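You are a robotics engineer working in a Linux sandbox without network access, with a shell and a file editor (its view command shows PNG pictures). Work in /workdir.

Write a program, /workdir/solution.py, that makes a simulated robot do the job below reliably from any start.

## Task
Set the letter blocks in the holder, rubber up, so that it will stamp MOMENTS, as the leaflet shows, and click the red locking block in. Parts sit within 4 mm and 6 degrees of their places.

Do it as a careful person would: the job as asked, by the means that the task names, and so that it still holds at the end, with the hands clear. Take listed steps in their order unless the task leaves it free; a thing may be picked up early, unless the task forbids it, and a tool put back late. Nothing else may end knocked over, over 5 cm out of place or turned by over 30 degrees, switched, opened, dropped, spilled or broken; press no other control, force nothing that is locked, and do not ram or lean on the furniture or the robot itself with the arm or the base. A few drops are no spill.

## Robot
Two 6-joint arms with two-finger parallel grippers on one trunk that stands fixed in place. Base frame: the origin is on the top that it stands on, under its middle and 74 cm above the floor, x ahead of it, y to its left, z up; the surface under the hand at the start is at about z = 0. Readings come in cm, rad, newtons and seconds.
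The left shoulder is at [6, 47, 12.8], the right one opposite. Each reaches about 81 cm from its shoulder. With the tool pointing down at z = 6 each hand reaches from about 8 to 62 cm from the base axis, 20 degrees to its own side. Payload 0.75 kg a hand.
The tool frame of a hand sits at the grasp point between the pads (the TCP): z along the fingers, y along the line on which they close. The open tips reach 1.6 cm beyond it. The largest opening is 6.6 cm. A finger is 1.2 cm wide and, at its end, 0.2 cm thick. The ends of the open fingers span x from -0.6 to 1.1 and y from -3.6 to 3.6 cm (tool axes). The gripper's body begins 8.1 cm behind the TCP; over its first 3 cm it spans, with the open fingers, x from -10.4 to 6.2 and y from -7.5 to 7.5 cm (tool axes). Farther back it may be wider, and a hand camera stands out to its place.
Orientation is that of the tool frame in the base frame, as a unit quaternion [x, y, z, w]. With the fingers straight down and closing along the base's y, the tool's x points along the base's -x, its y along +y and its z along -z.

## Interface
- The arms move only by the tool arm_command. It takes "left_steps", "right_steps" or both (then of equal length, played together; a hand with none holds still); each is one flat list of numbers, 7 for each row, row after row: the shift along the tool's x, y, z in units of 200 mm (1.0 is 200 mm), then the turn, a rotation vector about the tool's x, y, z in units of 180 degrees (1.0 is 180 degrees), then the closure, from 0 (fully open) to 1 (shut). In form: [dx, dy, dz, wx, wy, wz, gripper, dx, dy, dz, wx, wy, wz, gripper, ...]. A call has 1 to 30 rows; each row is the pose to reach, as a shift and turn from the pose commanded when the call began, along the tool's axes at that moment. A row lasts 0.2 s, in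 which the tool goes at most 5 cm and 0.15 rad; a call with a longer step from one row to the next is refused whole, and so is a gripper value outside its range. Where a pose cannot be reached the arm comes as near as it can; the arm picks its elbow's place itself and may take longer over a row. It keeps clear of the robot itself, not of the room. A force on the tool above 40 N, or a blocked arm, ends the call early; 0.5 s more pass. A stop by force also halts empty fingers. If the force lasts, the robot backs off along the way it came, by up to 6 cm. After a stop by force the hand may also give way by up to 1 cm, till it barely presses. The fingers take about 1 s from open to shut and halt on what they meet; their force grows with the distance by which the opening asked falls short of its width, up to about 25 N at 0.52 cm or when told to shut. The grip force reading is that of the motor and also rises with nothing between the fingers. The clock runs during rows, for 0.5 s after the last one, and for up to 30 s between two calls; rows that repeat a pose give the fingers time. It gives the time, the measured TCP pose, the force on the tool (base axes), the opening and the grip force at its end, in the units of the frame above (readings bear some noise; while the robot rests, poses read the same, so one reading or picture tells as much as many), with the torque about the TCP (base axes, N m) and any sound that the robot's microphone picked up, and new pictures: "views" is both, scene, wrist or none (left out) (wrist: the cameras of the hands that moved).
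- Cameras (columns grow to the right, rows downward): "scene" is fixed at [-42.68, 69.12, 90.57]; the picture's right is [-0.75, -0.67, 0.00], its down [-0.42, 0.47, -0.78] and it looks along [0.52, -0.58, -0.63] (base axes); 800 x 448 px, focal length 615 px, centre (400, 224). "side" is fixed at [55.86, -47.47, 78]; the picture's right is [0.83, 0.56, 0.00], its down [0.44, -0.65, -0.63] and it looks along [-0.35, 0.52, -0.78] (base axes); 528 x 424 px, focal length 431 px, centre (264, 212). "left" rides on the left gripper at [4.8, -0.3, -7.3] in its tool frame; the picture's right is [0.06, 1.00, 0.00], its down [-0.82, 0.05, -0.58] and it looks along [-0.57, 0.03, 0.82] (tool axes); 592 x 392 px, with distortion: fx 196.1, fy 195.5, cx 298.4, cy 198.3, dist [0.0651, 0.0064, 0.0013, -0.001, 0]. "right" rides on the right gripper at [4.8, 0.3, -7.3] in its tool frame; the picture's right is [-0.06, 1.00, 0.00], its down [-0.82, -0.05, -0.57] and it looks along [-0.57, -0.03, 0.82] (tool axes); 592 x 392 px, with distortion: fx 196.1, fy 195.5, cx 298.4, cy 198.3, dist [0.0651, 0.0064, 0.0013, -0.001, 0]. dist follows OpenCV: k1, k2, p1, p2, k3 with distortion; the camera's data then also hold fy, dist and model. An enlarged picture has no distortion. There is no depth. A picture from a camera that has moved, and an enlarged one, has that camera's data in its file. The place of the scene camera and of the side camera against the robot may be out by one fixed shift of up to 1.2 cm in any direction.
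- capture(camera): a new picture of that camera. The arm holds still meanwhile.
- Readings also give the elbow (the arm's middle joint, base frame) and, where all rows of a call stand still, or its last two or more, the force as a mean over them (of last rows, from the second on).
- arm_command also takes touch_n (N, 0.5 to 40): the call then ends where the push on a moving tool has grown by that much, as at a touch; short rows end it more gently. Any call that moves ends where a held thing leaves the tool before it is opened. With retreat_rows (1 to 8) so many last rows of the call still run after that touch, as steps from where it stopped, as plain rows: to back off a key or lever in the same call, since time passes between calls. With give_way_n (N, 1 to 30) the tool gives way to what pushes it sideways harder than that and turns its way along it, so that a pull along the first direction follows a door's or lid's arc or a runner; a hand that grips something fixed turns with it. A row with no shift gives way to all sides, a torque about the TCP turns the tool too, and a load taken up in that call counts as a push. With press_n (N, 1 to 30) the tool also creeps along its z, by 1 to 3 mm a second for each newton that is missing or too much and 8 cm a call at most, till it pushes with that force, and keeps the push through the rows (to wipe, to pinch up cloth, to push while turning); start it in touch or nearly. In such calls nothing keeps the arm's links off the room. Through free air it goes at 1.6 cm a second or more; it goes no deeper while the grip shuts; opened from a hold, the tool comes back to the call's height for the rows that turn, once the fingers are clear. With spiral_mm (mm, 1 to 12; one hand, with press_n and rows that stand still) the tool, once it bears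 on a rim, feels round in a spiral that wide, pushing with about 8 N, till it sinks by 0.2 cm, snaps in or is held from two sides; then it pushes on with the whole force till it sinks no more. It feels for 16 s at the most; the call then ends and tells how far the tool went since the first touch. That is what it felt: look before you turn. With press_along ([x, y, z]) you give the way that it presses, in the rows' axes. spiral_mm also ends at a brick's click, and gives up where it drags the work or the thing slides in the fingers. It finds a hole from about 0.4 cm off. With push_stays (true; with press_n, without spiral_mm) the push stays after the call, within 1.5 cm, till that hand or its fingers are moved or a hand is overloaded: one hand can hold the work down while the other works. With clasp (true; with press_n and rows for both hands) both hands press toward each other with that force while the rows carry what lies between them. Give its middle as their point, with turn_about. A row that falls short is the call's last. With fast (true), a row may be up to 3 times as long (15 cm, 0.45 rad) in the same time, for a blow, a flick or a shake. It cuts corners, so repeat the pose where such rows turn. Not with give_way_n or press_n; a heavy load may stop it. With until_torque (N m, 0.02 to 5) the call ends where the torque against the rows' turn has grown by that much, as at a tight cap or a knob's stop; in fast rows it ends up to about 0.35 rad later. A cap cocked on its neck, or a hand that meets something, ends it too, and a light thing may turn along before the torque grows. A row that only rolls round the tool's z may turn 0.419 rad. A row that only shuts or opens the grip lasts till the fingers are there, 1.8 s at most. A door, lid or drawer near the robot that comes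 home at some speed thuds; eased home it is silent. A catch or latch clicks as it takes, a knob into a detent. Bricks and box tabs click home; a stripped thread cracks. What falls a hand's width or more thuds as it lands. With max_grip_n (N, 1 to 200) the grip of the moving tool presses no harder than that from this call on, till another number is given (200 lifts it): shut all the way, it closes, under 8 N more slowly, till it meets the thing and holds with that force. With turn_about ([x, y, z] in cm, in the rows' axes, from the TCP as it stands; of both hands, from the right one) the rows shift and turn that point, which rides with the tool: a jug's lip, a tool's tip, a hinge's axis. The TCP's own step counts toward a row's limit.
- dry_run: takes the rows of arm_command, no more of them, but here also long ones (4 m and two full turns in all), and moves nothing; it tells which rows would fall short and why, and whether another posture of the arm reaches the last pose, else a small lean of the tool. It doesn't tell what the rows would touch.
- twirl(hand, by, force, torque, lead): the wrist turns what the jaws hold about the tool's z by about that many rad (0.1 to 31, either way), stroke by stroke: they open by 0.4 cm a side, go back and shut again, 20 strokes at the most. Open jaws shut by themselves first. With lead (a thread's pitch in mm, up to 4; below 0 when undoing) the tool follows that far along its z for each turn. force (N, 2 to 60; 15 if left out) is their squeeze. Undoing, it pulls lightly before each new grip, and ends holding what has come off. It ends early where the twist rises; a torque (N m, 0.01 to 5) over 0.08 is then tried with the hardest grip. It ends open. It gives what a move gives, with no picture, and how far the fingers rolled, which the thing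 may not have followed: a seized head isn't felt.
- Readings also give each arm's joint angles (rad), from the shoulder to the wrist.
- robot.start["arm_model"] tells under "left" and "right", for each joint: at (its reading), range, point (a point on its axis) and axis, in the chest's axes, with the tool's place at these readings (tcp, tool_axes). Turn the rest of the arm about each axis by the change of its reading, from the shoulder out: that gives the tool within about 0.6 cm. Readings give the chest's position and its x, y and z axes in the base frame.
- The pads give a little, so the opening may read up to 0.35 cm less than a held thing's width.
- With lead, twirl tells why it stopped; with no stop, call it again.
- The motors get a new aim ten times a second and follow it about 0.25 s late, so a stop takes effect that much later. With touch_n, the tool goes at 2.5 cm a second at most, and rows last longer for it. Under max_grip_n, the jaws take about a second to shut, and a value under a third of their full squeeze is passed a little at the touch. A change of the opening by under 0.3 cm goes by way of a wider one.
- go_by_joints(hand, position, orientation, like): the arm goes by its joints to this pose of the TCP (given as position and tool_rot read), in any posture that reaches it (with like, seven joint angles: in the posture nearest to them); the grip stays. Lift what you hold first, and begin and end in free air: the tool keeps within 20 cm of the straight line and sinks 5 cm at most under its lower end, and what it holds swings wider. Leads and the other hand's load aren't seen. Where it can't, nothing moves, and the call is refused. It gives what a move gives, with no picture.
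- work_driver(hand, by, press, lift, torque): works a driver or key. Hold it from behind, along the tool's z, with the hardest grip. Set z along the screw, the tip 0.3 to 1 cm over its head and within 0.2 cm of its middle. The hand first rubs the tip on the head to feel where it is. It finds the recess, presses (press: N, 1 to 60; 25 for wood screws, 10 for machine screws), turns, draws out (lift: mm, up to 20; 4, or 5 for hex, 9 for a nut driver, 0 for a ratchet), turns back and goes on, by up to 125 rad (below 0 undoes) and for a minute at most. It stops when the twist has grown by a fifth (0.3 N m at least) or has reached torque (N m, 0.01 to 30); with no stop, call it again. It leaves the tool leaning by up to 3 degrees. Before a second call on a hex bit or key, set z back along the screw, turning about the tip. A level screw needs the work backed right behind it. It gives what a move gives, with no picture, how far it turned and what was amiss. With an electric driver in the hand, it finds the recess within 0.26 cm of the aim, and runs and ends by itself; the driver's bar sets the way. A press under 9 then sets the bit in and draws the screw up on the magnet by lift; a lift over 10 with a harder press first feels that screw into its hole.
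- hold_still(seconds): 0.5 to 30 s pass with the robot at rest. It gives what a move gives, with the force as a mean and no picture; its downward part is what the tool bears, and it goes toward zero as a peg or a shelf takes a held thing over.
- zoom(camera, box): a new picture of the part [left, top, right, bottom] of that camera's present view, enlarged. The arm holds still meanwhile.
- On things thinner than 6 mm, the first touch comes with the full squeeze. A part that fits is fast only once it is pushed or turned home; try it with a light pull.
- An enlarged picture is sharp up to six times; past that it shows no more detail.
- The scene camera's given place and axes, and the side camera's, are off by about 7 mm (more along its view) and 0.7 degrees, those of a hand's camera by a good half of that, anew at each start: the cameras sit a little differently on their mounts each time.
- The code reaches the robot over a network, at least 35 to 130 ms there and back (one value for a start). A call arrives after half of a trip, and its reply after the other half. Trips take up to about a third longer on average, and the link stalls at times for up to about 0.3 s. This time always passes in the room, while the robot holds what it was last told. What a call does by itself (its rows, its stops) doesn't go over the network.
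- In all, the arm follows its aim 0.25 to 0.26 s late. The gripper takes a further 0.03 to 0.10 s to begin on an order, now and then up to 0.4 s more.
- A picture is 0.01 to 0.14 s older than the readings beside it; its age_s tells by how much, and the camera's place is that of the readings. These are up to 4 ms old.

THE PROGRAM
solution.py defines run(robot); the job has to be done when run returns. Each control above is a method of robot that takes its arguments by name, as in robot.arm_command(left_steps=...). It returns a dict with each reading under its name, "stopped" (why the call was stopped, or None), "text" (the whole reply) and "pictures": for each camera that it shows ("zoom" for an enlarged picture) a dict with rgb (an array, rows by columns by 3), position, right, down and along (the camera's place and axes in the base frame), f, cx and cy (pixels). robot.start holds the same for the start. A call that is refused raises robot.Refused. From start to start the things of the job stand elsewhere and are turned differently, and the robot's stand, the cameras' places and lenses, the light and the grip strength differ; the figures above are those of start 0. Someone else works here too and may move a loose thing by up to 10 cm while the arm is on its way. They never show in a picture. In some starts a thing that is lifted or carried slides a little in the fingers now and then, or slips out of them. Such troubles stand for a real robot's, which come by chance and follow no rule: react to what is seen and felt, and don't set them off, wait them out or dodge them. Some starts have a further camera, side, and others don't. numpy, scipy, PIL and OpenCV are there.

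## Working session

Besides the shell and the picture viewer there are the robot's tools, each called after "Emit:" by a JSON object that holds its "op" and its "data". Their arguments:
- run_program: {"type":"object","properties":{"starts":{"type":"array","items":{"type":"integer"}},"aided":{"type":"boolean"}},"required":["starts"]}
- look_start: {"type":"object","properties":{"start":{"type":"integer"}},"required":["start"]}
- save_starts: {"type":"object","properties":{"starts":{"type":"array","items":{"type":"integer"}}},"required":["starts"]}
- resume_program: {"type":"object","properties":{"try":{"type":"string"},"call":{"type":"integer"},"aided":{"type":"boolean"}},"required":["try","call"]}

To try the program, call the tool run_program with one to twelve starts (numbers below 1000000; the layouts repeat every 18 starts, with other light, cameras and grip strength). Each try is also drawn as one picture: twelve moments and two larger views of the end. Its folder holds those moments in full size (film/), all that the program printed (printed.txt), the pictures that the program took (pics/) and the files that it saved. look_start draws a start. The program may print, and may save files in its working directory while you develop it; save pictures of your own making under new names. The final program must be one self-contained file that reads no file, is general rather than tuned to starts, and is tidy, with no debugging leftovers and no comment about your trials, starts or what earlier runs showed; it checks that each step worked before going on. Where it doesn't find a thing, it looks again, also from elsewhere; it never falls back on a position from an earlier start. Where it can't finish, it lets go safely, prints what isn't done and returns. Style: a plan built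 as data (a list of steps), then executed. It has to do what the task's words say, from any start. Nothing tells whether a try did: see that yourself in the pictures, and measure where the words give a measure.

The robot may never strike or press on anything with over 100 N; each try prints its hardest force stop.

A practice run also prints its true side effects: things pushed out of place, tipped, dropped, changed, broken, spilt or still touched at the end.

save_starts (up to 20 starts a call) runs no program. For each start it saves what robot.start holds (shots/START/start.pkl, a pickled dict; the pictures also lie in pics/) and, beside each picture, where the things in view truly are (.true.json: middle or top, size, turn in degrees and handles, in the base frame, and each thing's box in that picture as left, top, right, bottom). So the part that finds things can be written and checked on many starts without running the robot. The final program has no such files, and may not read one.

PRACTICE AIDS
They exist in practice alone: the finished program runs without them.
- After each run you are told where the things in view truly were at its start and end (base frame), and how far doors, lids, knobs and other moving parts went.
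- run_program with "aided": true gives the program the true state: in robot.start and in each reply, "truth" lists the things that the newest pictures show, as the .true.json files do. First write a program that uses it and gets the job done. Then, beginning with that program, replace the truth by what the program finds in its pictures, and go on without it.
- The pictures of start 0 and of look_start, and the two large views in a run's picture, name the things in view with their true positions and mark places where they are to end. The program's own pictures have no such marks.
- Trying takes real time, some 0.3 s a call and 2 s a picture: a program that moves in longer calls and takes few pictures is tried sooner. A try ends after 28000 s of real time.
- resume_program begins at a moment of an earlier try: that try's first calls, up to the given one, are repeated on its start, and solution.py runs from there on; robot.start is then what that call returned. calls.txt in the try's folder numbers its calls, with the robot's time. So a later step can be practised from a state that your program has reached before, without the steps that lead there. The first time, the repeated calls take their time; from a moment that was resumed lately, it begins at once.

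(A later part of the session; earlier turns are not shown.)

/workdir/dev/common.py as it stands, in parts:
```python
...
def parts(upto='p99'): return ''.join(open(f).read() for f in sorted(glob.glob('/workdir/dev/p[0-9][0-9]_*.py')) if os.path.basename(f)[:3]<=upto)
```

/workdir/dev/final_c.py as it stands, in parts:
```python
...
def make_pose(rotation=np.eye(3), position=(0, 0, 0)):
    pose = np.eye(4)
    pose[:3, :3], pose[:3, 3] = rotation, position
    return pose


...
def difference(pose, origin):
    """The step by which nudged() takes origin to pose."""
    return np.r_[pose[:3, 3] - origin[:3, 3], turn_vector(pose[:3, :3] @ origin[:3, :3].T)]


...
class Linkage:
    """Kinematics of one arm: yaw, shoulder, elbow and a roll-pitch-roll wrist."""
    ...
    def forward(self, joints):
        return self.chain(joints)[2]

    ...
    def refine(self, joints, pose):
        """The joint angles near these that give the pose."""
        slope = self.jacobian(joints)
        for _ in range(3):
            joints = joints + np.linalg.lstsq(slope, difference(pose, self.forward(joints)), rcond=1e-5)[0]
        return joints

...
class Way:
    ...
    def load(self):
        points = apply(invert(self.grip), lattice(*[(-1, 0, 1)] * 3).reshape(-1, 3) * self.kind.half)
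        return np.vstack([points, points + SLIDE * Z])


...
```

```bash
cd /workdir/dev; cat p50_arm.py
```

```text
# ---------------------------------------------------------------- moving an arm

STIFFNESS = np.array([20000, 39000, 33000, 8000, 7000, 5000])  # N cm / rad


class Setback(Exception):
    """A step did not work out; it may be tried again."""


class NoWay(Setback):
    """A move could not be planned; nothing has moved."""


class Slack:
    """Learns how far each soft joint rests from its command: a sag, less a friction band against its motion."""

    def __init__(self):
        self.state = np.column_stack([np.zeros(6), [0.003, 0.011, 0.008, 0.002, 0.004, 0.003]])
        self.state[1, 0] = 0.01
        self.doubt = np.array([np.diag([sag, band]) ** 2 for sag, band in
                               zip((0.003, 0.012, 0.006, 0.003, 0.003, 0.003), 0.3 * self.state[:, 1])])

    def command(self, joints, way):
        return joints - self.state[:, 0] + way * self.state[:, 1]

    def learn(self, lag, way, travel):
        self.doubt[:, 0, 0] += (0.0004 + 0.006 * min(travel, 0.5)) ** 2
        self.doubt[:, 1, 1] += 0.0002 ** 2
        for joint in np.flatnonzero(way):
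            slope = np.array([1, -way[joint]])
            spread = self.doubt[joint] @ slope
            gain = spread / (slope @ spread + 0.0015 ** 2)
            self.state[joint] += gain * (lag[joint] - slope @ self.state[joint])
            self.doubt[joint] -= np.outer(gain, spread)
        self.state[:, 1] = np.clip(self.state[:, 1], 0, 0.02)


class Arm:
    """One arm with its hand and camera. Its poses are true ones: the readings corrected by the calibration."""

    def __init__(self, robot, name, sounds):
        self.robot, self.name, self.side, self.sounds = robot, name, 1 if name == "left" else -1, sounds
        self.linkage = Linkage(robot.start["arm_model"][name], np.array(robot.start["chest position"]))
        self.errors = np.zeros(12)
        self.slack, self.balance, self.closure = Slack(), np.ones(3), 0.0
        self.take_readings(robot.start)
        self.lens = Picture(robot.start["pictures"][name])
        self.given_mount = invert(self.read_pose) @ self.lens.given
        self.command, self.synced, self.stops = self.read_pose, False, []

    def call(self, control, **arguments):
        try:
            reply = getattr(self.robot, control)(**arguments)
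        except self.robot.Refused as refusal:
            raise Setback(f"{control} was refused: {refusal}") from refusal
        self.sounds.append(str(reply.get("heard", "")))
        return reply

    def take_readings(self, reply):
        self.read_pose = make_pose(Rotation.from_quat(reply[self.name + "_tool_rot"]).as_matrix(), reply[self.name + "_position"])
        self.joints = self.linkage.refine(np.delete(reply[self.name + "_joint angles"], 2), self.read_pose)
        self.gap, self.force = reply[self.name + "_finger_gap"], np.array(reply[self.name + "_wrist_force"])

    @property
    def true_joints(self):
        return self.joints + self.errors[:6]

    @property
    def pose(self):
        return self.linkage.forward(self.true_joints)

    @property
    def mount(self):
        return nudged(self.given_mount, self.errors[6:])

    def camera(self, joints, errors):
        return self.linkage.forward(joints + errors[:6]) @ nudged(self.given_mount, errors[6:])

    def line(self, start, pose, step):
        """True joint angles along a straight line from the joint angles start to a pose, or None."""
        end = self.linkage.solve(pose)
        if end is None:
            return None
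        first = self.linkage.forward(start)
        turned = max(np.abs(end - start)[3:].max(), length(difference(pose, first)[3:]))
        count = math.ceil(max(length(pose[:3, 3] - first[:3, 3]) / step, turned / min(0.11, 0.06 * step), 1e-6))
        path = []
        for share in np.arange(1, count + 1) / count:
            rotation = self.linkage.forward(start + share * (end - start))[:3, :3]
            path.append(self.linkage.solve(make_pose(rotation, first[:3, 3] + share * (pose[:3, 3] - first[:3, 3]))))
            if path[-1] is None:
                return None
        return path

    def rows(self, commands):
        rows = []
        for pose in commands:
            step = invert(self.command) @ pose
            rows += [*step[:3, 3] / 20, *turn_vector(step[:3, :3]) / math.pi, self.closure]
        return {self.name + "_steps": [float(value) for value in rows]}

    def send(self, poses):
        """Run these commanded poses, with rows put in between where a step is too long."""
        commands, last = [], self.command
        for pose in poses:
            step = difference(pose, last)
            count = math.ceil(max(length(step[:3]) / 4.8, length(step[3:]) / 0.145, 1e-6))
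            commands += [nudged(last, step * (index + 1) / count) for index in range(count)]
            last = pose
        for first in range(0, len(commands), 30):
            reply = self.call("arm_command", **self.rows(commands[first:first + 30]))
            self.take_readings(reply)
            self.command = commands[first:first + 30][-1]
            if reply["stopped"] or "out of reach" in reply["text"]:
                self.command, self.synced = self.read_pose, False
                if "left the tool" not in reply["text"]:
                    self.stops.append(self.true_joints)
                raise Setback(f"the {self.name} arm was stopped: {reply['stopped'] or 'out of reach'}")

    def was_stopped_near(self, path):
        """Whether the arm has been stopped before in about one of these postures."""
        return any(np.abs(np.array(path) - stop).max(axis=1).min() < 0.2 for stop in self.stops)

    def sync(self):
        """Make the commanded pose known by commanding the present joint angles; only in free air."""
        pose = self.linkage.forward(self.slack.command(self.joints, 0))
        self.synced = True
        self.take_readings(self.call("go_by_joints", hand=self.name, position=pose[:3, 3].tolist(),
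                                     orientation=Rotation.from_matrix(pose[:3, :3]).as_quat().tolist(),
                                     like=np.insert(self.joints, 2, 0).tolist()))
        self.command = pose

    def follow(self, path, touching=False, push=(0, 0, 0)):
        """Go along true joint angles, making up for sag and friction; push is a force to end with."""
        path = np.array(path) - self.errors[:6]
        start, anchor, way, commands = self.joints, self.joints, np.zeros(6), []
        extra = self.linkage.torques(path[-1], push) / STIFFNESS
        for index, joints in enumerate(path):
            moved = np.abs(joints - anchor) > 0.0006
            way, anchor = np.where(moved, np.sign(joints - anchor), way), np.where(moved, joints, anchor)
            commands.append(self.slack.command(joints, way) + extra * (index + 1) / len(path))
        eased = self.slack.command(path[-1], 0) + extra
        self.send([self.linkage.forward(joints) for joints in commands + commands[-1:] * 3 + [eased]])
        if not touching and self.synced:
            self.slack.learn(self.joints - commands[-1], way, np.abs(path[-1] - start)[:3].max())

    def path(self, poses, step):
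        path = [self.true_joints]
        for pose in poses:
            leg = self.line(path[-1], pose, step)
            if leg is None:
                return None
            path += leg
        return path[1:]

    def move(self, *poses, step=3.5, **how):
        path = self.path(poses, step)
        if path is None:
            raise NoWay(f"the {self.name} arm can't reach a pose")
        self.follow(path, **how)

    def settle(self, pose, within):
        """Close in on a nearby pose through free air."""
        slack = copy.deepcopy(self.slack)
        for leeway in (0.85, 0.7, 0.6, 0.6, 0.6):
            error = difference(pose, self.pose)
            if length(error[:2]) < within and abs(error[2]) < 2 * within and length(error[3:]) < within / 8:
                return
            self.move(pose, step=1.0)
            note("settle", leeway, round(length((pose - self.pose)[:3, 3]), 2), round(length(error[:3]), 1))  # dev
            if length((pose - self.pose)[:3, 3]) > leeway:
                self.slack = slack
                raise Setback(f"something is in the way of the {self.name} hand")

    def grip(self, gap):
        if self.closure != 1 - gap / OPEN_GAP:
            self.closure = 1 - gap / OPEN_GAP
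            self.send([self.command] * (3 + round(abs(gap - self.gap))))

    @property
    def holding(self):
        return bool(self.closure == 1 and self.gap > 1.4)

    def look(self, place=None, field=None):
        """A picture from the hand's camera; given a place, an enlarged one that shows field cm either side of it."""
        if place is None:
            data = self.call("capture", camera=self.name)["pictures"][self.name]
        else:
            lens = self.lens
            lens.pose = self.pose @ self.mount
            size = np.array([lens.width, lens.height])
            half = size / lens.height * np.clip(field * lens.scale(place), lens.height / 12, lens.height / 2)
            middle = np.clip(lens.project(place), half, size - half)
            box = [int(round(value)) for value in (*(middle - half), *(middle + half))]
            data = self.call("zoom", camera=self.name, box=box)["pictures"]["zoom"]
        picture = Picture(data, self.balance)
        picture.arm, picture.gap = self, self.gap
        picture.joints = self.linkage.refine(self.joints, picture.given @ invert(self.given_mount))
        self.joints = picture.joints
        self.locate(picture)
        return picture

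    def whiten(self, pictures):
        """Set the camera's colour balance by these pictures of the table, and correct them."""
        gains = np.float32(white_balance([picture.rgb for picture in pictures]))
        self.balance = self.balance * gains
        for picture in pictures:
            picture.rgb *= gains

    def locate(self, picture):
        """Give a picture its camera's pose by the present calibration."""
        picture.pose = self.camera(picture.joints, self.errors)
        picture.tool = picture.pose @ invert(self.mount)
        picture.fingers = finger_screen(picture, picture.tool, picture.gap)
```

Emit:
{"op": "save_starts", "data": {"starts": [1029]}}

```text
shots/1029: start.pkl, pics/000_scene.true.json, pics/000_right.true.json, pics/000_left.true.json, pics/000_side.true.json
```

```bash
cd /workdir/dev; cat p70_job.py
```

```text
# ---------------------------------------------------------------- the job

# Views of the table for the left hand, mirrored for the right: x, y, z, heading and lean in degrees.
SURVEY = [(31, 41, 22, 85, -5), (31, 25, 22, 85, 5), (31, 13, 21, 70, 5), (17, 7, 22, 65, 0), (16, 29, 24, 80, 10)]
SURVEY_CHANGES = [(4, -4, -3, -25, 10), (-4, 4, -3, 25, -10)]


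class Job:
    def __init__(self, robot):
        self.sounds = []
        self.arms = [Arm(robot, name, self.sounds) for name in ("left", "right")]
        self.calibration = Calibration(self.arms)
        self.scene = Scene(self.calibration)
        self.planner = Planner(self.arms, self.scene)
        self.held, self.mistaken = None, []

    @property
    def locked(self):
        """Whether the locking block was heard to snap in, and not to pop out since."""
        heard = " ".join(self.sounds)
        return heard.rfind("snap") > heard.rfind("pop")

    # -------- moving about

    @staticmethod
    def parking(arm):
        return make_pose(upright(arm.side * 90 * DEG), (27, arm.side * 44, 22))

    def park(self, arms=None):
        for arm in arms or self.arms:
            if not arm.synced:
                arm.sync()
            if length((arm.pose - self.parking(arm))[:3, 3]) > 3:
                arm.move(*self.planner.route(arm, self.parking(arm)))

    def travel(self, arm, goal):
        self.park([other for other in self.arms if other is not arm])
        arm.move(*self.planner.route(arm, goal, self.held.load if self.held else None))

    def withdraw(self, arm):
        """Take the hand up, clear of the things on the table."""
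        rise = 9.5 - arm.pose[2, 3]
        if rise > 0.5:
            for poses in ([backed(arm.pose, min(rise, STANDOFF))], [shifted(arm.pose, rise * Z)], [backed(arm.pose, 4)]):
                poses = [shifted(arm.pose, min(rise, 2.5) * Z)] * arm.holding + poses
                if arm.path(poses, 1.5):
                    return arm.move(*poses, step=1.5, touching=True)

    def go_to_view(self, place, faces=(), eyes=()):
        """Bring a hand's camera to look at a place, at one of the faces and not from the earlier eyes; gives the arm."""
        for arm, tool in self.planner.views(place, faces, eyes)[:20]:
            try:
                self.travel(arm, tool)
                return arm
            except NoWay:
                continue
        raise NoWay("there is no way to look at a block closely")

    # -------- looking

    def survey(self, attempt=0):
        """Look over the whole table for the holder and the loose blocks; later attempts look from more places."""
        self.park()
        pictures, views = [], list(SURVEY)
        if attempt > 1:
            views += list(np.add(SURVEY[::-1], SURVEY_CHANGES[attempt % 2]))
        for arm in self.arms:
            arm.grip(OPEN_GAP)
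            for x, y, z, heading, lean in views:
                try:
                    self.travel(arm, make_pose(turn(lean * DEG * Y) @ upright(arm.side * heading * DEG), (x, arm.side * y, z)))
                except NoWay:
                    continue
                pictures.append(arm.look())
            if not self.scene.surveyed:
                arm.whiten([picture for picture in pictures if picture.arm is arm])
        supports = [0]
        if self.scene.surveyed:
            self.calibration.relax(0.5)
            for picture in pictures:
                picture.boxes = self.scene.row()
            supports = [self.calibration.observe_holder(picture).support for picture in pictures]
        if np.percentile(supports, 65) < 0.45:
            supports = self.calibration.start_afresh(pictures)
        if np.percentile(supports, 65) < 0.45:
            raise Setback("the holder is not in sight")
        self.scene.surveyed = True
        for picture in pictures:
            picture.arm.locate(picture)
            picture.boxes = self.scene.row() + [POST]
        self.scene.spots = spot_blocks(pictures, self.calibration.holder(), self.scene.allows)
        note("survey", np.round(supports, 2), self.calibration.state[:3].round(2), *[f"{s.best[0].name}:{s.best[1]:.2f}{s.best[2][:2, 3].round().astype(int)}" for s in self.scene.spots if s.best[1] > 0.25])  # dev

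    def examine(self, spot, kind):
        """Look at a spot closely, from more sides till its block shows its marked face; tell if it is of this kind."""
        pose, eyes, plain, faces, found = spot.guesses[kind][1], [], [], [], None
        holder = self.calibration.holder()
        least = 1.25 if on_holder(holder, pose) else 0
        for _ in range(5):
            place = pose[:3, 3] if found else self.scene.resting_point(pose)
            picture = self.go_to_view(place, faces, eyes).look(place, 4.8)
            picture.boxes = self.scene.row()
            eyes.append(picture.eye)
            fits = recognise(picture, kind, place, 2.0)
            note("examine", kind.name, picture.arm.name, place.round(1), [(f.kind.name, round(f.merit, 2), round(f.support, 2), round(tilt_of(f.pose) / DEG), top_face(f.pose).astype(int).tolist()) for f in fits[:3]], fit=fits[0] if fits else None, picture=picture)  # dev
            fits = [fit for fit in fits if fit.score > least]
            if not fits:
                if found or len(eyes) > 1:
                    break
                continue
            found, marked = read_marks(picture, fits, plain)
            pose = found.pose
            unseen = [face for face in FACES @ pose[:3, :3].T if face[2] > -0.5 and all(face @ other < 0.7 for other in plain)]
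            if marked and found.support > 0.5 or not unseen or on_holder(holder, pose):
                break
            faces = [face for face in unseen if face @ pose[:3, 2] > 0.7] or unseen
        if found:
            spot.guesses = {found.kind: (1.0, pose)}
        else:
            self.scene.spots.remove(spot)
        return found is not None and found.kind is kind

    def find(self, kind):
        """A spot with a loose block of this kind, looked at closely; one that lies on the holder comes first."""
        def rank(spot):
            merit, pose = spot.guesses[kind]
            tried = any(other is kind and length((pose - place)[:2, 3]) < 1.5 for other, place in self.mistaken)
            in_the_way = merit >= SURE and on_holder(self.calibration.holder(), pose)
            return tried, not in_the_way, -min(merit - 0.2 * (not self.scene.allows(pose[:3, 3], 1.6)), 0.6), pose[1, 3]

        spots = [spot for spot in self.scene.spots if spot.guesses.get(kind, (-1,))[0] > max(spot.best[1] - 0.3, -0.2)]
        for spot in sorted(spots, key=rank)[:3]:
            merit, pose = spot.guesses[kind]
            if self.examine(spot, kind):
                return spot
            self.mistaken.append((kind, pose))
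            if merit > 0.45:
                break
        raise Setback(f"{kind.name} is not in sight")

    def follow_up(self, arm, kind, pose, doubt):
        """See again where a loose block lies, before the hand comes nearer."""
        picture, spread = arm.look(pose[:3, 3], 3.4), [doubt, doubt, doubt, 0.03, 0.03, 0.04]
        fit = refit(picture, kind, pose, spread)
        if fit.support < 0.5:
            _, guess = Patch(picture, pose[:3, 3], 1.2).match(kind, pose[:3, :3])
            fit = max(fit, refit(picture, kind, guess, spread), key=lambda one: one.score)
        note("follow", round(fit.merit, 2), round(fit.support, 2), difference(fit.pose, pose)[:3].round(2), (difference(fit.pose, pose)[3:] / DEG).round(1), fit=fit, picture=picture)  # dev
        if fit.merit < 0.4 or fit.support < 0.35:
            raise Setback(f"{kind.name} is no longer where it was")
        return fit.pose

    def measure_grip(self, picture):
        """See how the held block sits in the fingers; tell whether the picture shows that."""
        way, axes = self.held, np.kron(np.eye(2), picture.tool[:3, :3])
        if not way.arm.holding:
            raise Setback(f"{way.kind.name} has slipped out of the fingers")
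        pose = picture.tool @ invert(way.grip)
        picture.boxes = []
        fit = refit(picture, way.kind, pose, axes @ np.diag([0.25, 0.08, 0.25, 0.02, 0.08, 0.02]) ** 2 @ axes.T)
        if fit.merit < 0.5 or fit.support < 0.45:
            patch = Patch(picture, pose[:3, 3], 1.5)
            _, guess = max((patch.match(way.kind, turn(angle * DEG * picture.tool[:3, 1]) @ pose[:3, :3])
                            for angle in range(-45, 46, 5)), key=lambda one: one[0])
            other = refit(picture, way.kind, guess, axes @ np.diag([0.5, 0.1, 0.6, 0.03, 0.12, 0.03]) ** 2 @ axes.T)
            fit = max(fit, other, key=lambda one: one.score)
        note("grip", round(fit.merit, 2), round(fit.support, 2), (axes.T @ difference(fit.pose, pose) / np.repeat([1, DEG], 3)).round(2), fit=fit, picture=picture)  # dev
        seen = fit.merit > 0.3 and fit.support > 0.3
        if seen:
            way.grip = invert(fit.pose) @ picture.tool
        return seen

    def sight_holder(self, picture, boxes):
        """The holder's pose as this picture shows it."""
        picture.boxes = boxes + self.scene.loose()
        self.calibration.relax(0.15)
        fit = self.calibration.observe_holder(picture)
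        note("holder", round(fit.support, 2), fit.count, difference(fit.pose, self.calibration.holder())[:3].round(2), (difference(fit.pose, self.calibration.holder())[3:] / DEG).round(1), holder=fit, picture=picture)  # dev
        if fit.support < 0.35:
            raise Setback("the holder is not where it was")
        return fit.pose

    def sight_seated(self, picture, holder, slot, boxes=()):
        """Whether a slot's block sits in the channel, or None if the picture doesn't tell; notes how far along it is."""
        kind, pose = KINDS[ROW[slot]], self.scene.seated[slot]
        picture.boxes = [*self.scene.row(but=slot), *boxes, (holder @ BENCH[1][0] @ make_pose(position=-0.1 * Z), BENCH[1][1])]
        fit = refit(picture, kind, holder @ pose, [0.2, 0.2, 0.15, 0.03, 0.03, 0.02])
        error = difference(invert(holder) @ fit.pose, self.scene.seat(slot))
        note("seated", kind.name, round(fit.merit, 2), round(fit.support, 2), error[:3].round(2), (error[3:] / DEG).round(1), fit=fit, picture=picture)  # dev
        if fit.merit > 0.25 and fit.support > 0.35 and np.abs(error[1:3]).max() < 0.4 and length(error[3:]) < 6 * DEG:
            self.scene.seated[slot] = shifted(self.scene.seat(slot), error[0] * X)
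            return True
        return False if fit.count > 40 and fit.support < 0.4 else None

    def confirm(self, slots, arm=None):
        """Check from above that these blocks sit in their slots, first with the given arm as it stands."""
        eyes = []
        for _ in range(3):
            place = apply(self.calibration.holder(), np.mean([self.scene.seat(slot)[:3, 3] for slot in slots], axis=0))
            picture = arm.look(place, 7) if arm else self.go_to_view(place, [Z], eyes).look(place, 20)
            holder = self.sight_holder(picture, self.scene.row())
            self.sight_seated(picture, holder, LOCK) if LOCK in slots else None  # dev
            slots = [slot for slot in slots if not (self.locked if slot == LOCK else self.sight_seated(picture, holder, slot))]
            if not slots:
                return
            arm, eyes = None, eyes + [picture.eye]
        for slot in slots:
            del self.scene.seated[slot]
        raise Setback(f"{ROW[slots[0]]} does not sit in its slot")

    # -------- handling a block

    def take(self, way, spot):
        arm, pose = way.arm, way.pose
        self.travel(arm, backed(pose @ way.grip, STANDOFF))
        arm.grip(way.opening)
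        for distance, doubt in ((2.2, 0.35), (0, 0.15), (0, 0.15)):
            if way.squarely:
                pose = self.follow_up(arm, way.kind, pose, doubt)
            else:
                self.sight_holder(arm.look(pose[:3, 3], 20), self.scene.row())
            arm.settle(backed(pose @ way.grip, distance), 0.12)
        arm.grip(0)
        note("took", arm.gap, difference(arm.pose, pose @ way.grip)[:3].round(2))  # dev
        if not arm.holding or way.squarely and not -0.3 < arm.gap - way.width < 0.25:
            raise Setback(f"{way.kind.name} is not held properly")
        self.scene.spots.remove(spot)
        self.held = replace(way, pose=pose)
        self.withdraw(arm)

    def let_go(self):
        way, self.held = self.held, None
        way.arm.grip(way.opening)
        self.withdraw(way.arm)

    def put_down(self):
        """Stand the held block at its resting place; gives its new spot."""
        way, arm = self.held, self.held.arm
        tool = way.rest @ way.grip
        self.travel(arm, backed(tool, STANDOFF))
        arm.move(shifted(tool, 2.5 * Z), step=2.0)
        if way.squarely:
            self.measure_grip(arm.look((arm.pose @ invert(way.grip))[:3, 3], 3.4))
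        rest = tool @ invert(way.grip)
        tool = shifted(tool, (way.kind.lowest(way.rest) - way.kind.lowest(rest)) * Z)
        arm.settle(shifted(tool, 0.7 * Z), 0.15)
        arm.move(tool, step=0.5, touching=True)
        spot = Spot({way.kind: (1.0, settled(way.kind, rest))})
        self.let_go()
        self.scene.spots.append(spot)
        return spot

    def seat(self, slot):
        """Put the held block into the channel, one edge first, and slide it to its place."""
        way, arm, kind = self.held, self.held.arm, self.held.kind
        holder = self.calibration.holder()

        def tool(x, across, height, roll=ENTRY_ROLL):
            return holder @ in_channel(kind, x, across, height, roll) @ way.grip

        def block():
            return invert(holder) @ arm.pose @ invert(way.grip)

        def height():
            return block()[2, 3] - kind.half[2]

        def sight(field):
            nonlocal holder
            pose = arm.pose @ invert(way.grip)
            picture = arm.look(pose[:3, 3], field)
            holder = self.sight_holder(picture, self.scene.row() + [(pose, kind.half + 0.3)])
            if not self.measure_grip(picture) or not suits_channel(kind, way.grip):
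                raise Setback(f"{kind.name} has slid in the fingers")
            return picture

        x = self.scene.landing(slot)
        aside = 0 if slot + 1 in self.scene.seated else 0.7
        self.travel(arm, tool(x - aside, 0.25, RIM + HOVER))
        sight(20)
        if not aside:
            arm.settle(tool(x, 0.25, RIM + 2.0), 0.05)
        for attempt in range(6):
            arm.settle(tool(x - aside, 0.25, RIM + 0.6), 0.15)
            picture = sight(6)
            if slot and self.sight_seated(picture, holder, slot - 1, [kind.box(arm.pose @ invert(way.grip))]) is False:
                raise Setback(f"{ROW[slot - 1]} has left its slot")
            x = self.scene.landing(slot) + 0.08 * attempt * (slot == LOCK)
            arm.settle(tool(x, 0.25, RIM + 0.25), 0.06)
            note("entry", (difference(arm.pose, tool(x, 0.25, RIM + 0.25)) / np.repeat([1, DEG], 3)).round(2), arm.force)  # dev
            arm.move(tool(x, 0.25, RIM - 0.5), tool(x, -0.3, RIM - 0.5), tool(x, -0.3, RIM - 0.85, ENTRY_ROLL / 3),
                     step=0.25, touching=True)
            note("in", block()[:3, 3].round(2), (turn_vector(block()[:3, :3]) / DEG).round(1), arm.force)  # dev
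            if height() < RIM - 0.35:
                across = block()[1, 3] + 0.08
                arm.move(tool(x, across, FLOOR, 0), step=0.4, touching=True)
                note("down", block()[:3, 3].round(2), arm.force)  # dev
                if height() < FLOOR + 0.55:
                    break
            arm.move(tool(x, 0.25, RIM + 0.6), step=0.5, touching=True)
        else:
            raise Setback(f"{kind.name} does not go into the channel")
        home = self.scene.seat(slot)[0, 3] + (0.3 if slot < PACKED else -0.3 if slot == LOCK else 0)
        arm.move(tool(home, across, FLOOR, 0), step=0.3, touching=True)
        note("home", (block()[:3, 3] - self.scene.seat(slot)[:3, 3]).round(2), (turn_vector(block()[:3, :3]) / DEG).round(1), arm.force)  # dev
        if slot == LOCK:
            self.click(arm, tool(max(home, block()[0, 3] - 0.1), across, FLOOR, 0))
        else:
            arm.move(tool(block()[0, 3], across, FLOOR, 0), touching=True)
        self.scene.seated[slot] = self.scene.seat(slot)
        self.let_go()

    def click(self, arm, tool):
        """Press the seated locking block down, harder each time, till it clicks."""
        for force in (7, 11, 15, 19, 24, 30):
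            if not self.locked:
                arm.move(tool, touching=True, push=-force * Z)
                note("press", force, "".join(self.sounds), arm.force, difference(arm.pose, tool)[:3].round(2))  # dev
                arm.move(arm.pose if self.locked else tool, touching=True)
        if not self.locked:
            raise Setback("the locking block does not click")

    def set_block(self, slot):
        """Find a slot's block and bring it to its seat, by way of the board where it has to be turned or handed over."""
        kind = KINDS[ROW[slot]]
        spot = self.find(kind)
        for _ in range(5):
            way = self.planner.choose(kind, spot.best[2], spot, slot)
            note("way", kind.name, way.arm.name, round(way.cost, 1), round(math.acos(min(1, -(way.pose @ way.grip)[2, 2])) / DEG), None if way.rest is None else way.rest[:2, 3].round(1))  # dev
            self.take(way, spot)
            if way.rest is None:
                self.seat(slot)
                return self.confirm([slot], way.arm)
            spot = self.put_down()
            if not self.examine(spot, kind):
                break
        raise Setback(f"{kind.name} did not come to lie as it should")

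    def fill_row(self, count):
        """Set, in their order, those of the first count blocks that are not in their slots."""
        for slot in range(count):
            if slot not in self.scene.seated:
                self.set_block(slot)

    def check_row(self, count=0):
        """With the first count slots filled, see that each block set so far still sits in its slot."""
        self.fill_row(count)
        for _, slots in itertools.groupby(sorted(self.scene.seated), lambda slot: slot * 3 // len(ROW)):
            self.confirm(list(slots))

    def free_hands(self):
        """After a setback: take the hands up, with whatever they hold put down."""
        if self.held and self.locked and self.held.kind.name == "red":
            self.scene.seated[LOCK], self.held = self.scene.seat(LOCK), None
        if self.held and not self.held.arm.holding:
            self.held = None
        for arm in self.arms:
            if arm.closure == 1 and not (self.held and self.held.arm is arm):
                arm.grip(min(max(arm.gap, 3) + PLAY, OPEN_GAP))
            self.withdraw(arm)
            if not arm.synced:
                arm.sync()
        if self.held:
            self.held = self.planner.way_out(self.held)
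            self.put_down()


PLAN = [("find the holder and the blocks", Job.survey, ()),
        *((f"set {name} in slot {slot + 1}", Job.fill_row, (slot + 1,)) for slot, name in enumerate(ROW[:LOCK])),
        ("check the letters", Job.check_row, (LOCK,)),
        ("click the red locking block in", Job.fill_row, (len(ROW),)),
        ("check the whole row", Job.check_row, (len(ROW),)),
        ("take the hands clear", Job.park, ())]
ATTEMPTS = 10
FAULTS = (Setback, ValueError, ArithmeticError, cv2.error)


def attempt_step(job, title, action, arguments):
    """Try a step, and again after a fresh look round if it fails; tell whether it got done."""
    for attempt in range(ATTEMPTS):
        try:
            if attempt:
                job.free_hands()
                job.survey(attempt)
                job.check_row()
            action(job, *arguments)
            return True
        except FAULTS as fault:
            print(f"{title}: {fault}")
    return False


def give_up(job, steps):
    """Put down whatever is held, take the hands clear and tell which steps are left."""
    for _ in range(3):
        try:
            job.free_hands()
            job.park()
            steps = [step for step in steps if step[1] is not Job.park]
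            break
        except FAULTS as fault:
            print(f"let go: {fault}")
    print("Not done:", "; ".join(title for title, _, _ in steps) or "nothing")


def run(robot):
    job = Job(robot)
    for index, step in enumerate(PLAN):
        if not attempt_step(job, *step):
            return give_up(job, PLAN[index:])
    print("Done: the row stamps MOMENTS and is locked.")
```

```bash
cd /workdir/dev; cat p65_plan.py; cat common.py; cat mk.py; ls ..; ls ../shots | tr '\n' ' '
```

```text
# ---------------------------------------------------------------- choosing how to move

STANDOFF = 7.0  # from how far the hand comes straight at a block
ENTRY_ROLL = 10 * DEG  # how much a block leans as it enters the channel
SLIDE = 1.2  # how far a carried block may slide down in the fingers
HOVER = 4.0  # how high over the rim a block is brought
PLAY = 1.4  # how much wider than a block the fingers open


def backed(tool, distance):
    return shifted(tool, -distance * tool[:3, 2])


def in_channel(kind, x, across, height, roll):
    """A block's pose in the holder's frame, given its near lower edge: across from the near wall, and its height."""
    return make_pose(turn(roll * X), (x, across - CHANNEL[1], height)) @ make_pose(position=(0, *kind.half[1:]))


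def suits_channel(kind, grip):
    """Whether a block held so can go down to the holder's floor with the fingers above the rim."""
    tips = apply(grip, [(-0.55, 0, TIP), (0.55, 0, TIP)])
    return (abs(grip[1, 1]) > 0.97 and grip[2, 2] < -math.cos(32 * DEG) and np.abs(tips[:, 0]).min() < kind.half[0]
            and RIM - FLOOR + 0.05 < tips[:, 2].min() + kind.half[2] < 2 * kind.half[2] - 0.45)


@dataclass
class Way:
    """A way to move a block: grip is the tool's pose in the block's frame, rest where it is put down, if not seated.

    The fingers open by play wider than the block. Unless it is held squarely, its pose is only a nominal one.
    """
    cost: float
    arm: Arm
    kind: Kind
    pose: np.ndarray
    grip: np.ndarray
    play: float = PLAY
    squarely: bool = True
    rest: np.ndarray = None

    @property
    def width(self):
        return 2 * self.kind.half[np.argmax(np.abs(self.grip[:3, 1]))]

    @property
    def opening(self):
        return self.width + self.play

    @property
    def load(self):
        points = apply(invert(self.grip), lattice(*[(-1, 0, 1)] * 3).reshape(-1, 3) * self.kind.half)
        return np.vstack([points, points + SLIDE * Z])


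class Planner:
    def __init__(self, arms, scene):
        self.arms, self.scene = arms, scene

    def strain(self, arm, poses, crowding):
        """The cost of having the tool at these poses; infinite if it can't be there."""
        postures = [arm.linkage.solve(pose, 0.4) for pose in poses]
        if any(joints is None for joints in postures) or (worst := max(map(crowding, poses))) > 0.97:
            return math.inf
        reach = length(arm.linkage.chain(postures[0])[1] - arm.linkage.shoulder)
        tight = any(arm.linkage.solve(pose, 1) is None for pose in poses)
        return 4 * worst ** 2 + 0.7 * tight + (max(reach - 45, 0) / 16) ** 2 + 3 * arm.was_stopped_near(postures)

    def route(self, arm, goal, load=None):
        """Poses that lead to the goal in straight lines without meeting anything."""
        linkage, start, end = arm.linkage, arm.true_joints, arm.linkage.solve(goal)
        if end is None:
            raise NoWay(f"the {arm.name} arm can't reach a pose")
        crowding = self.scene.gauge(arm.gap, load=load)
        options = [[goal], [shifted(arm.pose, 3 * Z), shifted(goal, 3 * Z), goal]]
        for x, y, z in ((24, 24, 12), (26, 10, 13), (28, 36, 14), (16, 18, 13), (26, 22, 20)):
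            via = linkage.solve(make_pose(upright(arm.side * 90 * DEG), (x, arm.side * y, z)))
            options.append([linkage.forward(np.r_[via[:5], joints[5]]) for joints in (start, end)] + [goal])
        usual, best = max(crowding(arm.pose), crowding(goal)), (math.inf, None)
        for poses in options:
            path = arm.path(poses, 2.0)
            if path is not None:
                worst, stopped = max(crowding(linkage.forward(joints)) for joints in path), arm.was_stopped_near(path)
                if worst < max(usual, 0.85) + 0.05:
                    best = min(best, (max(worst - usual, 0) + len(path) / 200 + stopped, poses), key=lambda one: one[0])
                if worst < usual + 0.05 and not stopped:
                    break
        if best[1] is None:
            raise NoWay(f"the {arm.name} arm has no clear way")
        return best[1]

    def views(self, place, faces, eyes):
        """Arms and tool poses to look at a place from, best first: at one of the faces, and away from earlier eyes."""
        crowding, options = self.scene.gauge(OPEN_GAP), []
        for arm, heading, pitch in itertools.product(self.arms, range(0, 360, 30), (-25, -10, 8, 25)):
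            tool = backed(make_pose(upright(heading * DEG) @ turn(-pitch * DEG * Y), place), 9)
            cost = self.strain(arm, [tool], crowding)
            if cost < math.inf:
                sight = unit((tool @ arm.mount)[:3, 3] - place)
                cost += 0.1 * abs(arm.linkage.solve(tool)[5] - arm.joints[5]) + 0.03 * max(-arm.side * place[1], 0)
                cost += sum(max(sight @ unit(eye - place) - 0.8, 0) * 6 for eye in eyes)
                cost -= 6 * max((min(sight @ face, 0.65) for face in faces), default=-abs(sight[2] - 0.87))
                options.append((cost, arm, tool))
        return [option[1:] for option in sorted(options, key=lambda option: option[0])]

    def grasps(self, kind, pose, spot, seating, play=PLAY):
        """Ways to take hold of a block: for seating by its head and foot near the top, else deep and by any two sides."""
        up, ways = pose[2, :3], []
        for axis in [1] if seating else np.flatnonzero(np.abs(up) < 0.6):
            crowding = self.scene.gauge(2 * kind.half[axis] + play, but=spot)
            for side, pitch in itertools.product((-1, 1), range(-24, 25, 6) if seating else range(-48, 43, 6)):
                closing = side * np.eye(3)[axis]
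                ahead = turn(pitch * DEG * closing) @ (-Z if seating else unit(up @ closing * closing - up))
                tip = np.array([0.4 * ahead[0], 0, 1.5 - kind.half[2] + 0.5 * abs(ahead[0])]) if seating else 0.2 * ahead
                grip = make_pose(np.column_stack([np.cross(closing, ahead), closing, ahead]), tip - TIP * ahead)
                tool = pose @ grip
                for arm in self.arms:
                    cost = self.strain(arm, [tool, backed(tool, 2), backed(tool, STANDOFF), shifted(tool, 2.5 * Z)], crowding)
                    if cost < math.inf:
                        ways.append(Way(cost + (pitch / (22 if seating else 60)) ** 2, arm, kind, pose, grip, play))
        if not ways and not seating and play == PLAY:
            return self.grasps(kind, pose, spot, seating, PLAY / 2)
        return sorted(ways, key=lambda way: way.cost)

    def seating_strain(self, arm, kind, grip, slot):
        holder, seat = self.scene.calibration.holder(), self.scene.seat(slot)
        tool = holder @ seat @ grip
        entry = [holder @ in_channel(kind, seat[0, 3] + aside, 0.2, RIM + above, ENTRY_ROLL) @ grip
                 for aside, above in ((0, 0), (-1.2, HOVER))]
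        return self.strain(arm, [tool, backed(tool, 5), *entry], self.scene.gauge(3 + PLAY, row=False))

    def direct(self, kind, pose, spot, slot):
        """The best way to take a block straight to its seat."""
        ways = [replace(way, cost=way.cost + self.seating_strain(way.arm, kind, way.grip, slot))
                for twin in kind.twins if pose[2, 2] > 0.8 for way in self.grasps(kind, pose @ twin, spot, True)]
        return min((way for way in ways if way.cost < math.inf), key=lambda way: way.cost, default=None)

    def resting_places(self, spot, slot):
        """Free places on the board, the handiest for the arm nearest to the slot first."""
        holder, blocks = self.scene.calibration.holder(), self.scene.loose(spot)
        seat = (holder @ self.scene.seat(slot))[:3, 3]
        shoulder = min((arm.linkage.shoulder for arm in self.arms), key=lambda point: length(point - seat))
        places = []
        for local in lattice(np.arange(-27, 28, 3), np.arange(-6, 15, 2.5), BOARD_TOP).reshape(-1, 3):
            place = apply(holder, local)
            room = min([length(pose[:2, 3] - place[:2]) - 2 for pose, _ in blocks] +
                       [box_distance(local, *BENCH[1][:2]), length(place[:2]) - 9, LEAFLET_FOOT - local[1] - 4])
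            if room > 3.2:
                places.append((max(8 - room, 0) / 4 + (max(length((place - shoulder)[:2]) - 38, 0) / 14) ** 2, place))
        return sorted(places, key=lambda one: one[0])

    def put_downs(self, way, spot, places, top):
        """Ways to go on from a grasp by putting the block down with the given face, or nearly so, on top."""
        closing, ahead = way.grip[:3, 1], way.grip[:3, 2]
        crowding = self.scene.gauge(way.opening, but=spot)
        level = math.atan2(top @ way.grip[:3, 0], -top @ ahead)
        pitch = np.clip(level, -42 * DEG, 32 * DEG)
        if abs(top @ closing) > 0.3 or abs(level - pitch) > 21 * DEG:
            return
        ways = []
        for (cost, place), heading in itertools.product(places, range(0, 360, 45)):
            rotation = upright(heading * DEG) @ turn(pitch * Y) @ way.grip[:3, :3].T
            rest = make_pose(rotation, place + np.abs(rotation[2]) @ way.kind.half * Z)
            tool = rest @ way.grip
            if way.arm.linkage.solve(tool, 0.4) is not None:
                spin = abs(way.arm.linkage.solve(tool)[5] - way.arm.true_joints[5])
                cost += way.cost + (abs(level - pitch) / (15 * DEG)) ** 2 + 0.03 * spin
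                ways.append(replace(way, cost=cost, rest=rest))
        for other in sorted(ways, key=lambda other: other.cost)[:24]:
            tool = other.rest @ way.grip
            other.cost += self.strain(way.arm, [tool, backed(tool, STANDOFF), shifted(tool, 3 * Z)], crowding)
            if other.cost < math.inf:
                yield other

    def detour(self, kind, pose, spot, slot, righting):
        """The best way to put a block down elsewhere, turned toward upright if righting, so that the next move is open."""
        now = top_face(pose)
        tops = [face for face in FACES if face[2] == now[2] + 1] if righting else [now]
        places = self.resting_places(spot, slot)
        ways = []
        for top in tops:
            found = (list(self.put_downs(way, spot, places, top)) for way in self.grasps(kind, pose, spot, False))
            ways += itertools.chain(*itertools.islice(filter(None, found), 4))
        best = None
        for way in sorted(ways, key=lambda way: way.cost)[:40]:
            if best and way.cost + 0.5 > best.cost:
                break
            lying = settled(kind, way.rest)
            onward = (self.direct(kind, lying, spot, slot) if lying[2, 2] > 0.8 else
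                      way if righting else self.detour(kind, lying, spot, slot, True))
            if onward and not (best and best.cost < way.cost + onward.cost / 2):
                best = replace(way, cost=way.cost + onward.cost / 2)
        return best

    def lift_off(self, kind, pose, spot, slot):
        """The best way to take a block off the holder however it lies there: with level fingers across the channel."""
        holder = self.scene.calibration.holder()
        x, y, z = (invert(holder) @ pose)[:3, 3]
        nominal = holder @ make_pose(position=(x, y * (abs(y) > 0.6), z if z > RIM + 2.2 else RIM + 0.6))
        places = self.resting_places(spot, slot)
        across = [way for way in self.grasps(kind, nominal, spot, False, 2 * PLAY) if abs(way.grip[1, 1]) > 0.9]
        ways = (other for way in across[:4] for other in self.put_downs(replace(way, squarely=False), spot, places, Z))
        return min(ways, key=lambda way: way.cost, default=None)

    def way_out(self, way):
        """A way to put a held block down as it is: on a free place of the board, or else where it was taken from."""
        top = top_face(way.arm.pose @ invert(way.grip))
        ways = self.put_downs(way, None, self.resting_places(None, len(ROW) // 2), top)
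        return min(ways, key=lambda other: other.cost, default=replace(way, rest=way.pose))

    def choose(self, kind, pose, spot, slot):
        """The way to bring a block to its seat or, failing that, nearer to it."""
        if on_holder(self.scene.calibration.holder(), pose):
            way = self.lift_off(kind, pose, spot, slot)
        else:
            way = self.direct(kind, pose, spot, slot) if pose[2, 2] > 0.8 else self.detour(kind, pose, spot, slot, True)
        if way is None or way.cost > 4:
            other = self.detour(kind, pose, spot, slot, False)
            way = other if other and (way is None or other.cost + 2 < way.cost) else way
        if way is None:
            raise NoWay(f"there is no way to take hold of {kind.name}")
        return way


def settled(kind, pose):
    """The pose in which a block comes to lie when let go on the board."""
    top = top_face(pose)
    righted = turn(unit(np.cross(pose[:3, :3] @ top, Z)) * tilt_of(pose)) @ pose[:3, :3]
    return make_pose(righted, (*pose[:2, 3], BOARD_TOP + np.abs(top) @ kind.half))
import os; os.environ["OMP_NUM_THREADS"]=os.environ["OPENBLAS_NUM_THREADS"]="1"
import pickle,numpy as np,glob,os,sys
np.set_printoptions(linewidth=200,suppress=True,precision=3)
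def src(*names): return ''.join(open(f'/workdir/dev/{n}.py').read() for n in names)
def parts(upto='p99'): return ''.join(open(f).read() for f in sorted(glob.glob('/workdir/dev/p[0-9][0-9]_*.py')) if os.path.basename(f)[:3]<=upto)
from common import *
import sys,re
if sys.argv[1]=='final':
    s=''.join(l for l in parts('p99').splitlines(True) if not l.rstrip().endswith('# dev'))
    s=re.sub(r'\n+(# -{60,} )',r'\n\n\n\1',s)
else:
    s=parts(sys.argv[1])+src(*sys.argv[2:])
open('/workdir/solution.py','w').write(s)
compile(s,'solution.py','exec')
dev
pics
runs
shots
solution.py
start0
v
0 1 10 1029 11 12 13 14 15 16 17 2 3 4 5 6 7 8 9 
```

```bash
cd /workdir/dev; cat > t_1029.py <<'E'
from common import *
exec(parts('p99'))
for n in (1029,11):
    s=pickle.load(open(f'../shots/{n}/start.pkl','rb'))
    for name in ('left','right'):
        L=Linkage(s['arm_model'][name],np.array(s['chest position']))
        j=np.array(s[name+'_joint angles'])
        pose=make_pose(Rotation.from_quat(s[name+'_tool_rot']).as_matrix(), s[name+'_position'])
        print(n,name,j,np.array(s['arm_model'][name]['at']),s[name+'_position'],s[name+'_tool_rot'])
        print('  ',L.upper,L.fore,L.hand,L.crank,L.shoulder,L.sign)
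        print('   diff',difference(pose,L.forward(np.delete(j,2))), 'ref',L.refine(np.delete(j,2),pose))
    print(s['chest position'],s['chest axes'])
E
python t_1029.py
```

```text
1029 left [0.682 0.026 0.    1.412 0.    1.719 0.679] [ 0.682  0.025  0.     1.413 -0.     1.719  0.679] [34.05, 24.25, 26.63] [0.001, 1.0, 0.005, -0.005]
   30.58671770556625 30.00160995680065 19.972228218203398 0.19593870537009775 [ 6.02 46.99 12.8 ] -1.0
   diff [-0.043  0.055 -0.009  0.    -0.002  0.001] ref [ 0.682  0.023  1.416 -0.001  1.717  0.68 ]
1029 right [0.986 0.901 0.    0.194 0.    2.086 0.981] [0.986 0.9   0.    0.194 0.001 2.086 0.981] [35.32, -2.74, 20.61] [-0.002, 1.0, -0.016, -0.011]
   30.589601174255282 30.00001499999625 19.97435605970816 0.1959165721274726 [  6.02 -47.01  12.8 ] 1.0
   diff [-0.013 -0.006  0.068  0.001  0.    -0.001] ref [    0.986 -1174.638  2374.39      0.002 -1196.572     0.983]
[0.02, -0.01, 12.8] [[1.0, 0.0004, 0.0], [-0.0004, 1.0, 0.0], [0.0, 0.0, 1.0]]
11 left [0.955 0.538 0.    0.82  0.    1.803 0.948] [0.955 0.537 0.    0.82  0.    1.802 0.948] [34.59, 6.68, 21.93] [0.003, 1.0, 0.007, -0.004]
   30.585810435559818 30.000763323622287 19.972964226674016 0.19581298016257842 [ 5.99 46.99 12.82] -1.0
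   diff [ 0.055  0.032  0.029 -0.002 -0.003  0.001] ref [ 0.954  0.535  0.824 -0.002  1.799  0.948]
11 right [0.867 0.084 0.    1.222 0.002 1.848 0.86 ] [0.867 0.083 0.    1.222 0.002 1.848 0.861] [30.01, -18.63, 30.1] [-0.003, 1.0, -0.003, -0.005]
   30.591943383838824 29.999869999718328 19.981286244884238 0.19598046104905534 [  5.99 -47.01  12.82] 1.0
   diff [ 0.002  0.025  0.008  0.002  0.    -0.002] ref [0.866 0.084 1.222 0.004 1.847 0.861]
[-0.01, -0.01, 12.82] [[1.0, 0.0004, 0.0], [-0.0004, 1.0, 0.0], [0.0, 0.0, 1.0]]
```

View /workdir/shots/1029/pics/000_scene.png

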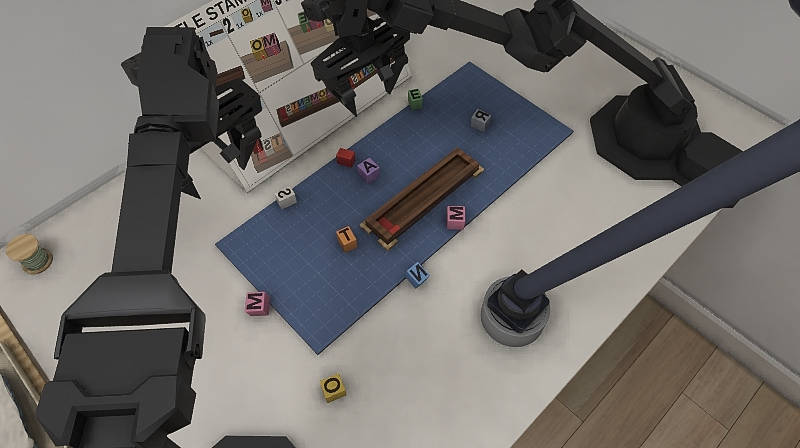

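Emit:
{"op": "save_starts", "data": {"starts": [2000,2001,2002,2003,2004,2005,2006,2007,2008,2009,2010,2011,2012,2013,2014,2015,2016,2017,2018,2019]}}

```text
shots/2000: start.pkl, pics/000_scene.true.json, pics/000_right.true.json, pics/000_left.true.json, pics/000_side.true.json
shots/2001: start.pkl, pics/000_scene.true.json, pics/000_right.true.json, pics/000_left.true.json, pics/000_side.true.json
shots/2002: start.pkl, pics/000_scene.true.json, pics/000_right.true.json, pics/000_left.true.json, pics/000_side.true.json
shots/2003: start.pkl, pics/000_scene.true.json, pics/000_right.true.json, pics/000_left.true.json, pics/000_side.true.json
shots/2004: start.pkl, pics/000_scene.true.json, pics/000_right.true.json, pics/000_left.true.json, pics/000_side.true.json
shots/2005: start.pkl, pics/000_scene.true.json, pics/000_right.true.json, pics/000_left.true.json, pics/000_side.true.json
shots/2006: start.pkl, pics/000_scene.true.json, pics/000_right.true.json, pics/000_left.true.json, pics/000_side.true.json
shots/2007: start.pkl, pics/000_scene.true.json, pics/000_right.true.json, pics/000_left.true.json, pics/000_side.true.json
shots/2008: start.pkl, pics/000_scene.true.json, pics/000_right.true.json, pics/000_left.true.json, pics/000_side.true.json
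shots/2009: start.pkl, pics/000_scene.true.json, pics/000_right.true.json, pics/000_left.true.json, pics/000_side.true.json
shots/2010: start.pkl, pics/000_scene.true.json, pics/000_right.true.json, pics/000_left.true.json, pics/000_side.true.json
shots/2011: start.pkl, pics/000_scene.true.json, pics/000_right.true.json, pics/000_left.true.json, pics/000_side.true.json
shots/2012: start.pkl, pics/000_scene.true.json, pics/000_right.true.json, pics/000_left.true.json, pics/000_side.true.json
shots/2013: start.pkl, pics/000_scene.true.json, pics/000_right.true.json, pics/000_left.true.json, pics/000_side.true.json
shots/2014: start.pkl, pics/000_scene.true.json, pics/000_right.true.json, pics/000_left.true.json, pics/000_side.true.json
shots/2015: start.pkl, pics/000_scene.true.json, pics/000_right.true.json, pics/000_left.true.json, pics/000_side.true.json
shots/2016: start.pkl, pics/000_scene.true.json, pics/000_right.true.json, pics/000_left.true.json, pics/000_side.true.json
shots/2017: start.pkl, pics/000_scene.true.json, pics/000_right.true.json, pics/000_left.true.json, pics/000_side.true.json
shots/2018: start.pkl, pics/000_scene.true.json, pics/000_right.true.json, pics/000_left.true.json, pics/000_side.true.json
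shots/2019: start.pkl, pics/000_scene.true.json, pics/000_right.true.json, pics/000_left.true.json, pics/000_side.true.json
```

Emit:
{"op": "save_starts", "data": {"starts": [2020,2021,2022,2023,2024,2025,2026,2027,2028,2029,2030,2031,2032,2033,2034,2035,2036,2037,2038,2039]}}

```text
shots/2020: start.pkl, pics/000_scene.true.json, pics/000_right.true.json, pics/000_left.true.json, pics/000_side.true.json
shots/2021: start.pkl, pics/000_scene.true.json, pics/000_right.true.json, pics/000_left.true.json, pics/000_side.true.json
shots/2022: start.pkl, pics/000_scene.true.json, pics/000_right.true.json, pics/000_left.true.json, pics/000_side.true.json
shots/2023: start.pkl, pics/000_scene.true.json, pics/000_right.true.json, pics/000_left.true.json, pics/000_side.true.json
shots/2024: start.pkl, pics/000_scene.true.json, pics/000_right.true.json, pics/000_left.true.json, pics/000_side.true.json
shots/2025: start.pkl, pics/000_scene.true.json, pics/000_right.true.json, pics/000_left.true.json, pics/000_side.true.json
shots/2026: start.pkl, pics/000_scene.true.json, pics/000_right.true.json, pics/000_left.true.json, pics/000_side.true.json
shots/2027: start.pkl, pics/000_scene.true.json, pics/000_right.true.json, pics/000_left.true.json, pics/000_side.true.json
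shots/2028: start.pkl, pics/000_scene.true.json, pics/000_right.true.json, pics/000_left.true.json, pics/000_side.true.json
shots/2029: start.pkl, pics/000_scene.true.json, pics/000_right.true.json, pics/000_left.true.json, pics/000_side.true.json
shots/2030: start.pkl, pics/000_scene.true.json, pics/000_right.true.json, pics/000_left.true.json, pics/000_side.true.json
shots/2031: start.pkl, pics/000_scene.true.json, pics/000_right.true.json, pics/000_left.true.json, pics/000_side.true.json
shots/2032: start.pkl, pics/000_scene.true.json, pics/000_right.true.json, pics/000_left.true.json, pics/000_side.true.json
shots/2033: start.pkl, pics/000_scene.true.json, pics/000_right.true.json, pics/000_left.true.json, pics/000_side.true.json
shots/2034: start.pkl, pics/000_scene.true.json, pics/000_right.true.json, pics/000_left.true.json, pics/000_side.true.json
shots/2035: start.pkl, pics/000_scene.true.json, pics/000_right.true.json, pics/000_left.true.json, pics/000_side.true.json
shots/2036: start.pkl, pics/000_scene.true.json, pics/000_right.true.json, pics/000_left.true.json, pics/000_side.true.json
shots/2037: start.pkl, pics/000_scene.true.json, pics/000_right.true.json, pics/000_left.true.json, pics/000_side.true.json
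shots/2038: start.pkl, pics/000_scene.true.json, pics/000_right.true.json, pics/000_left.true.json, pics/000_side.true.json
shots/2039: start.pkl, pics/000_scene.true.json, pics/000_right.true.json, pics/000_left.true.json, pics/000_side.true.json
```

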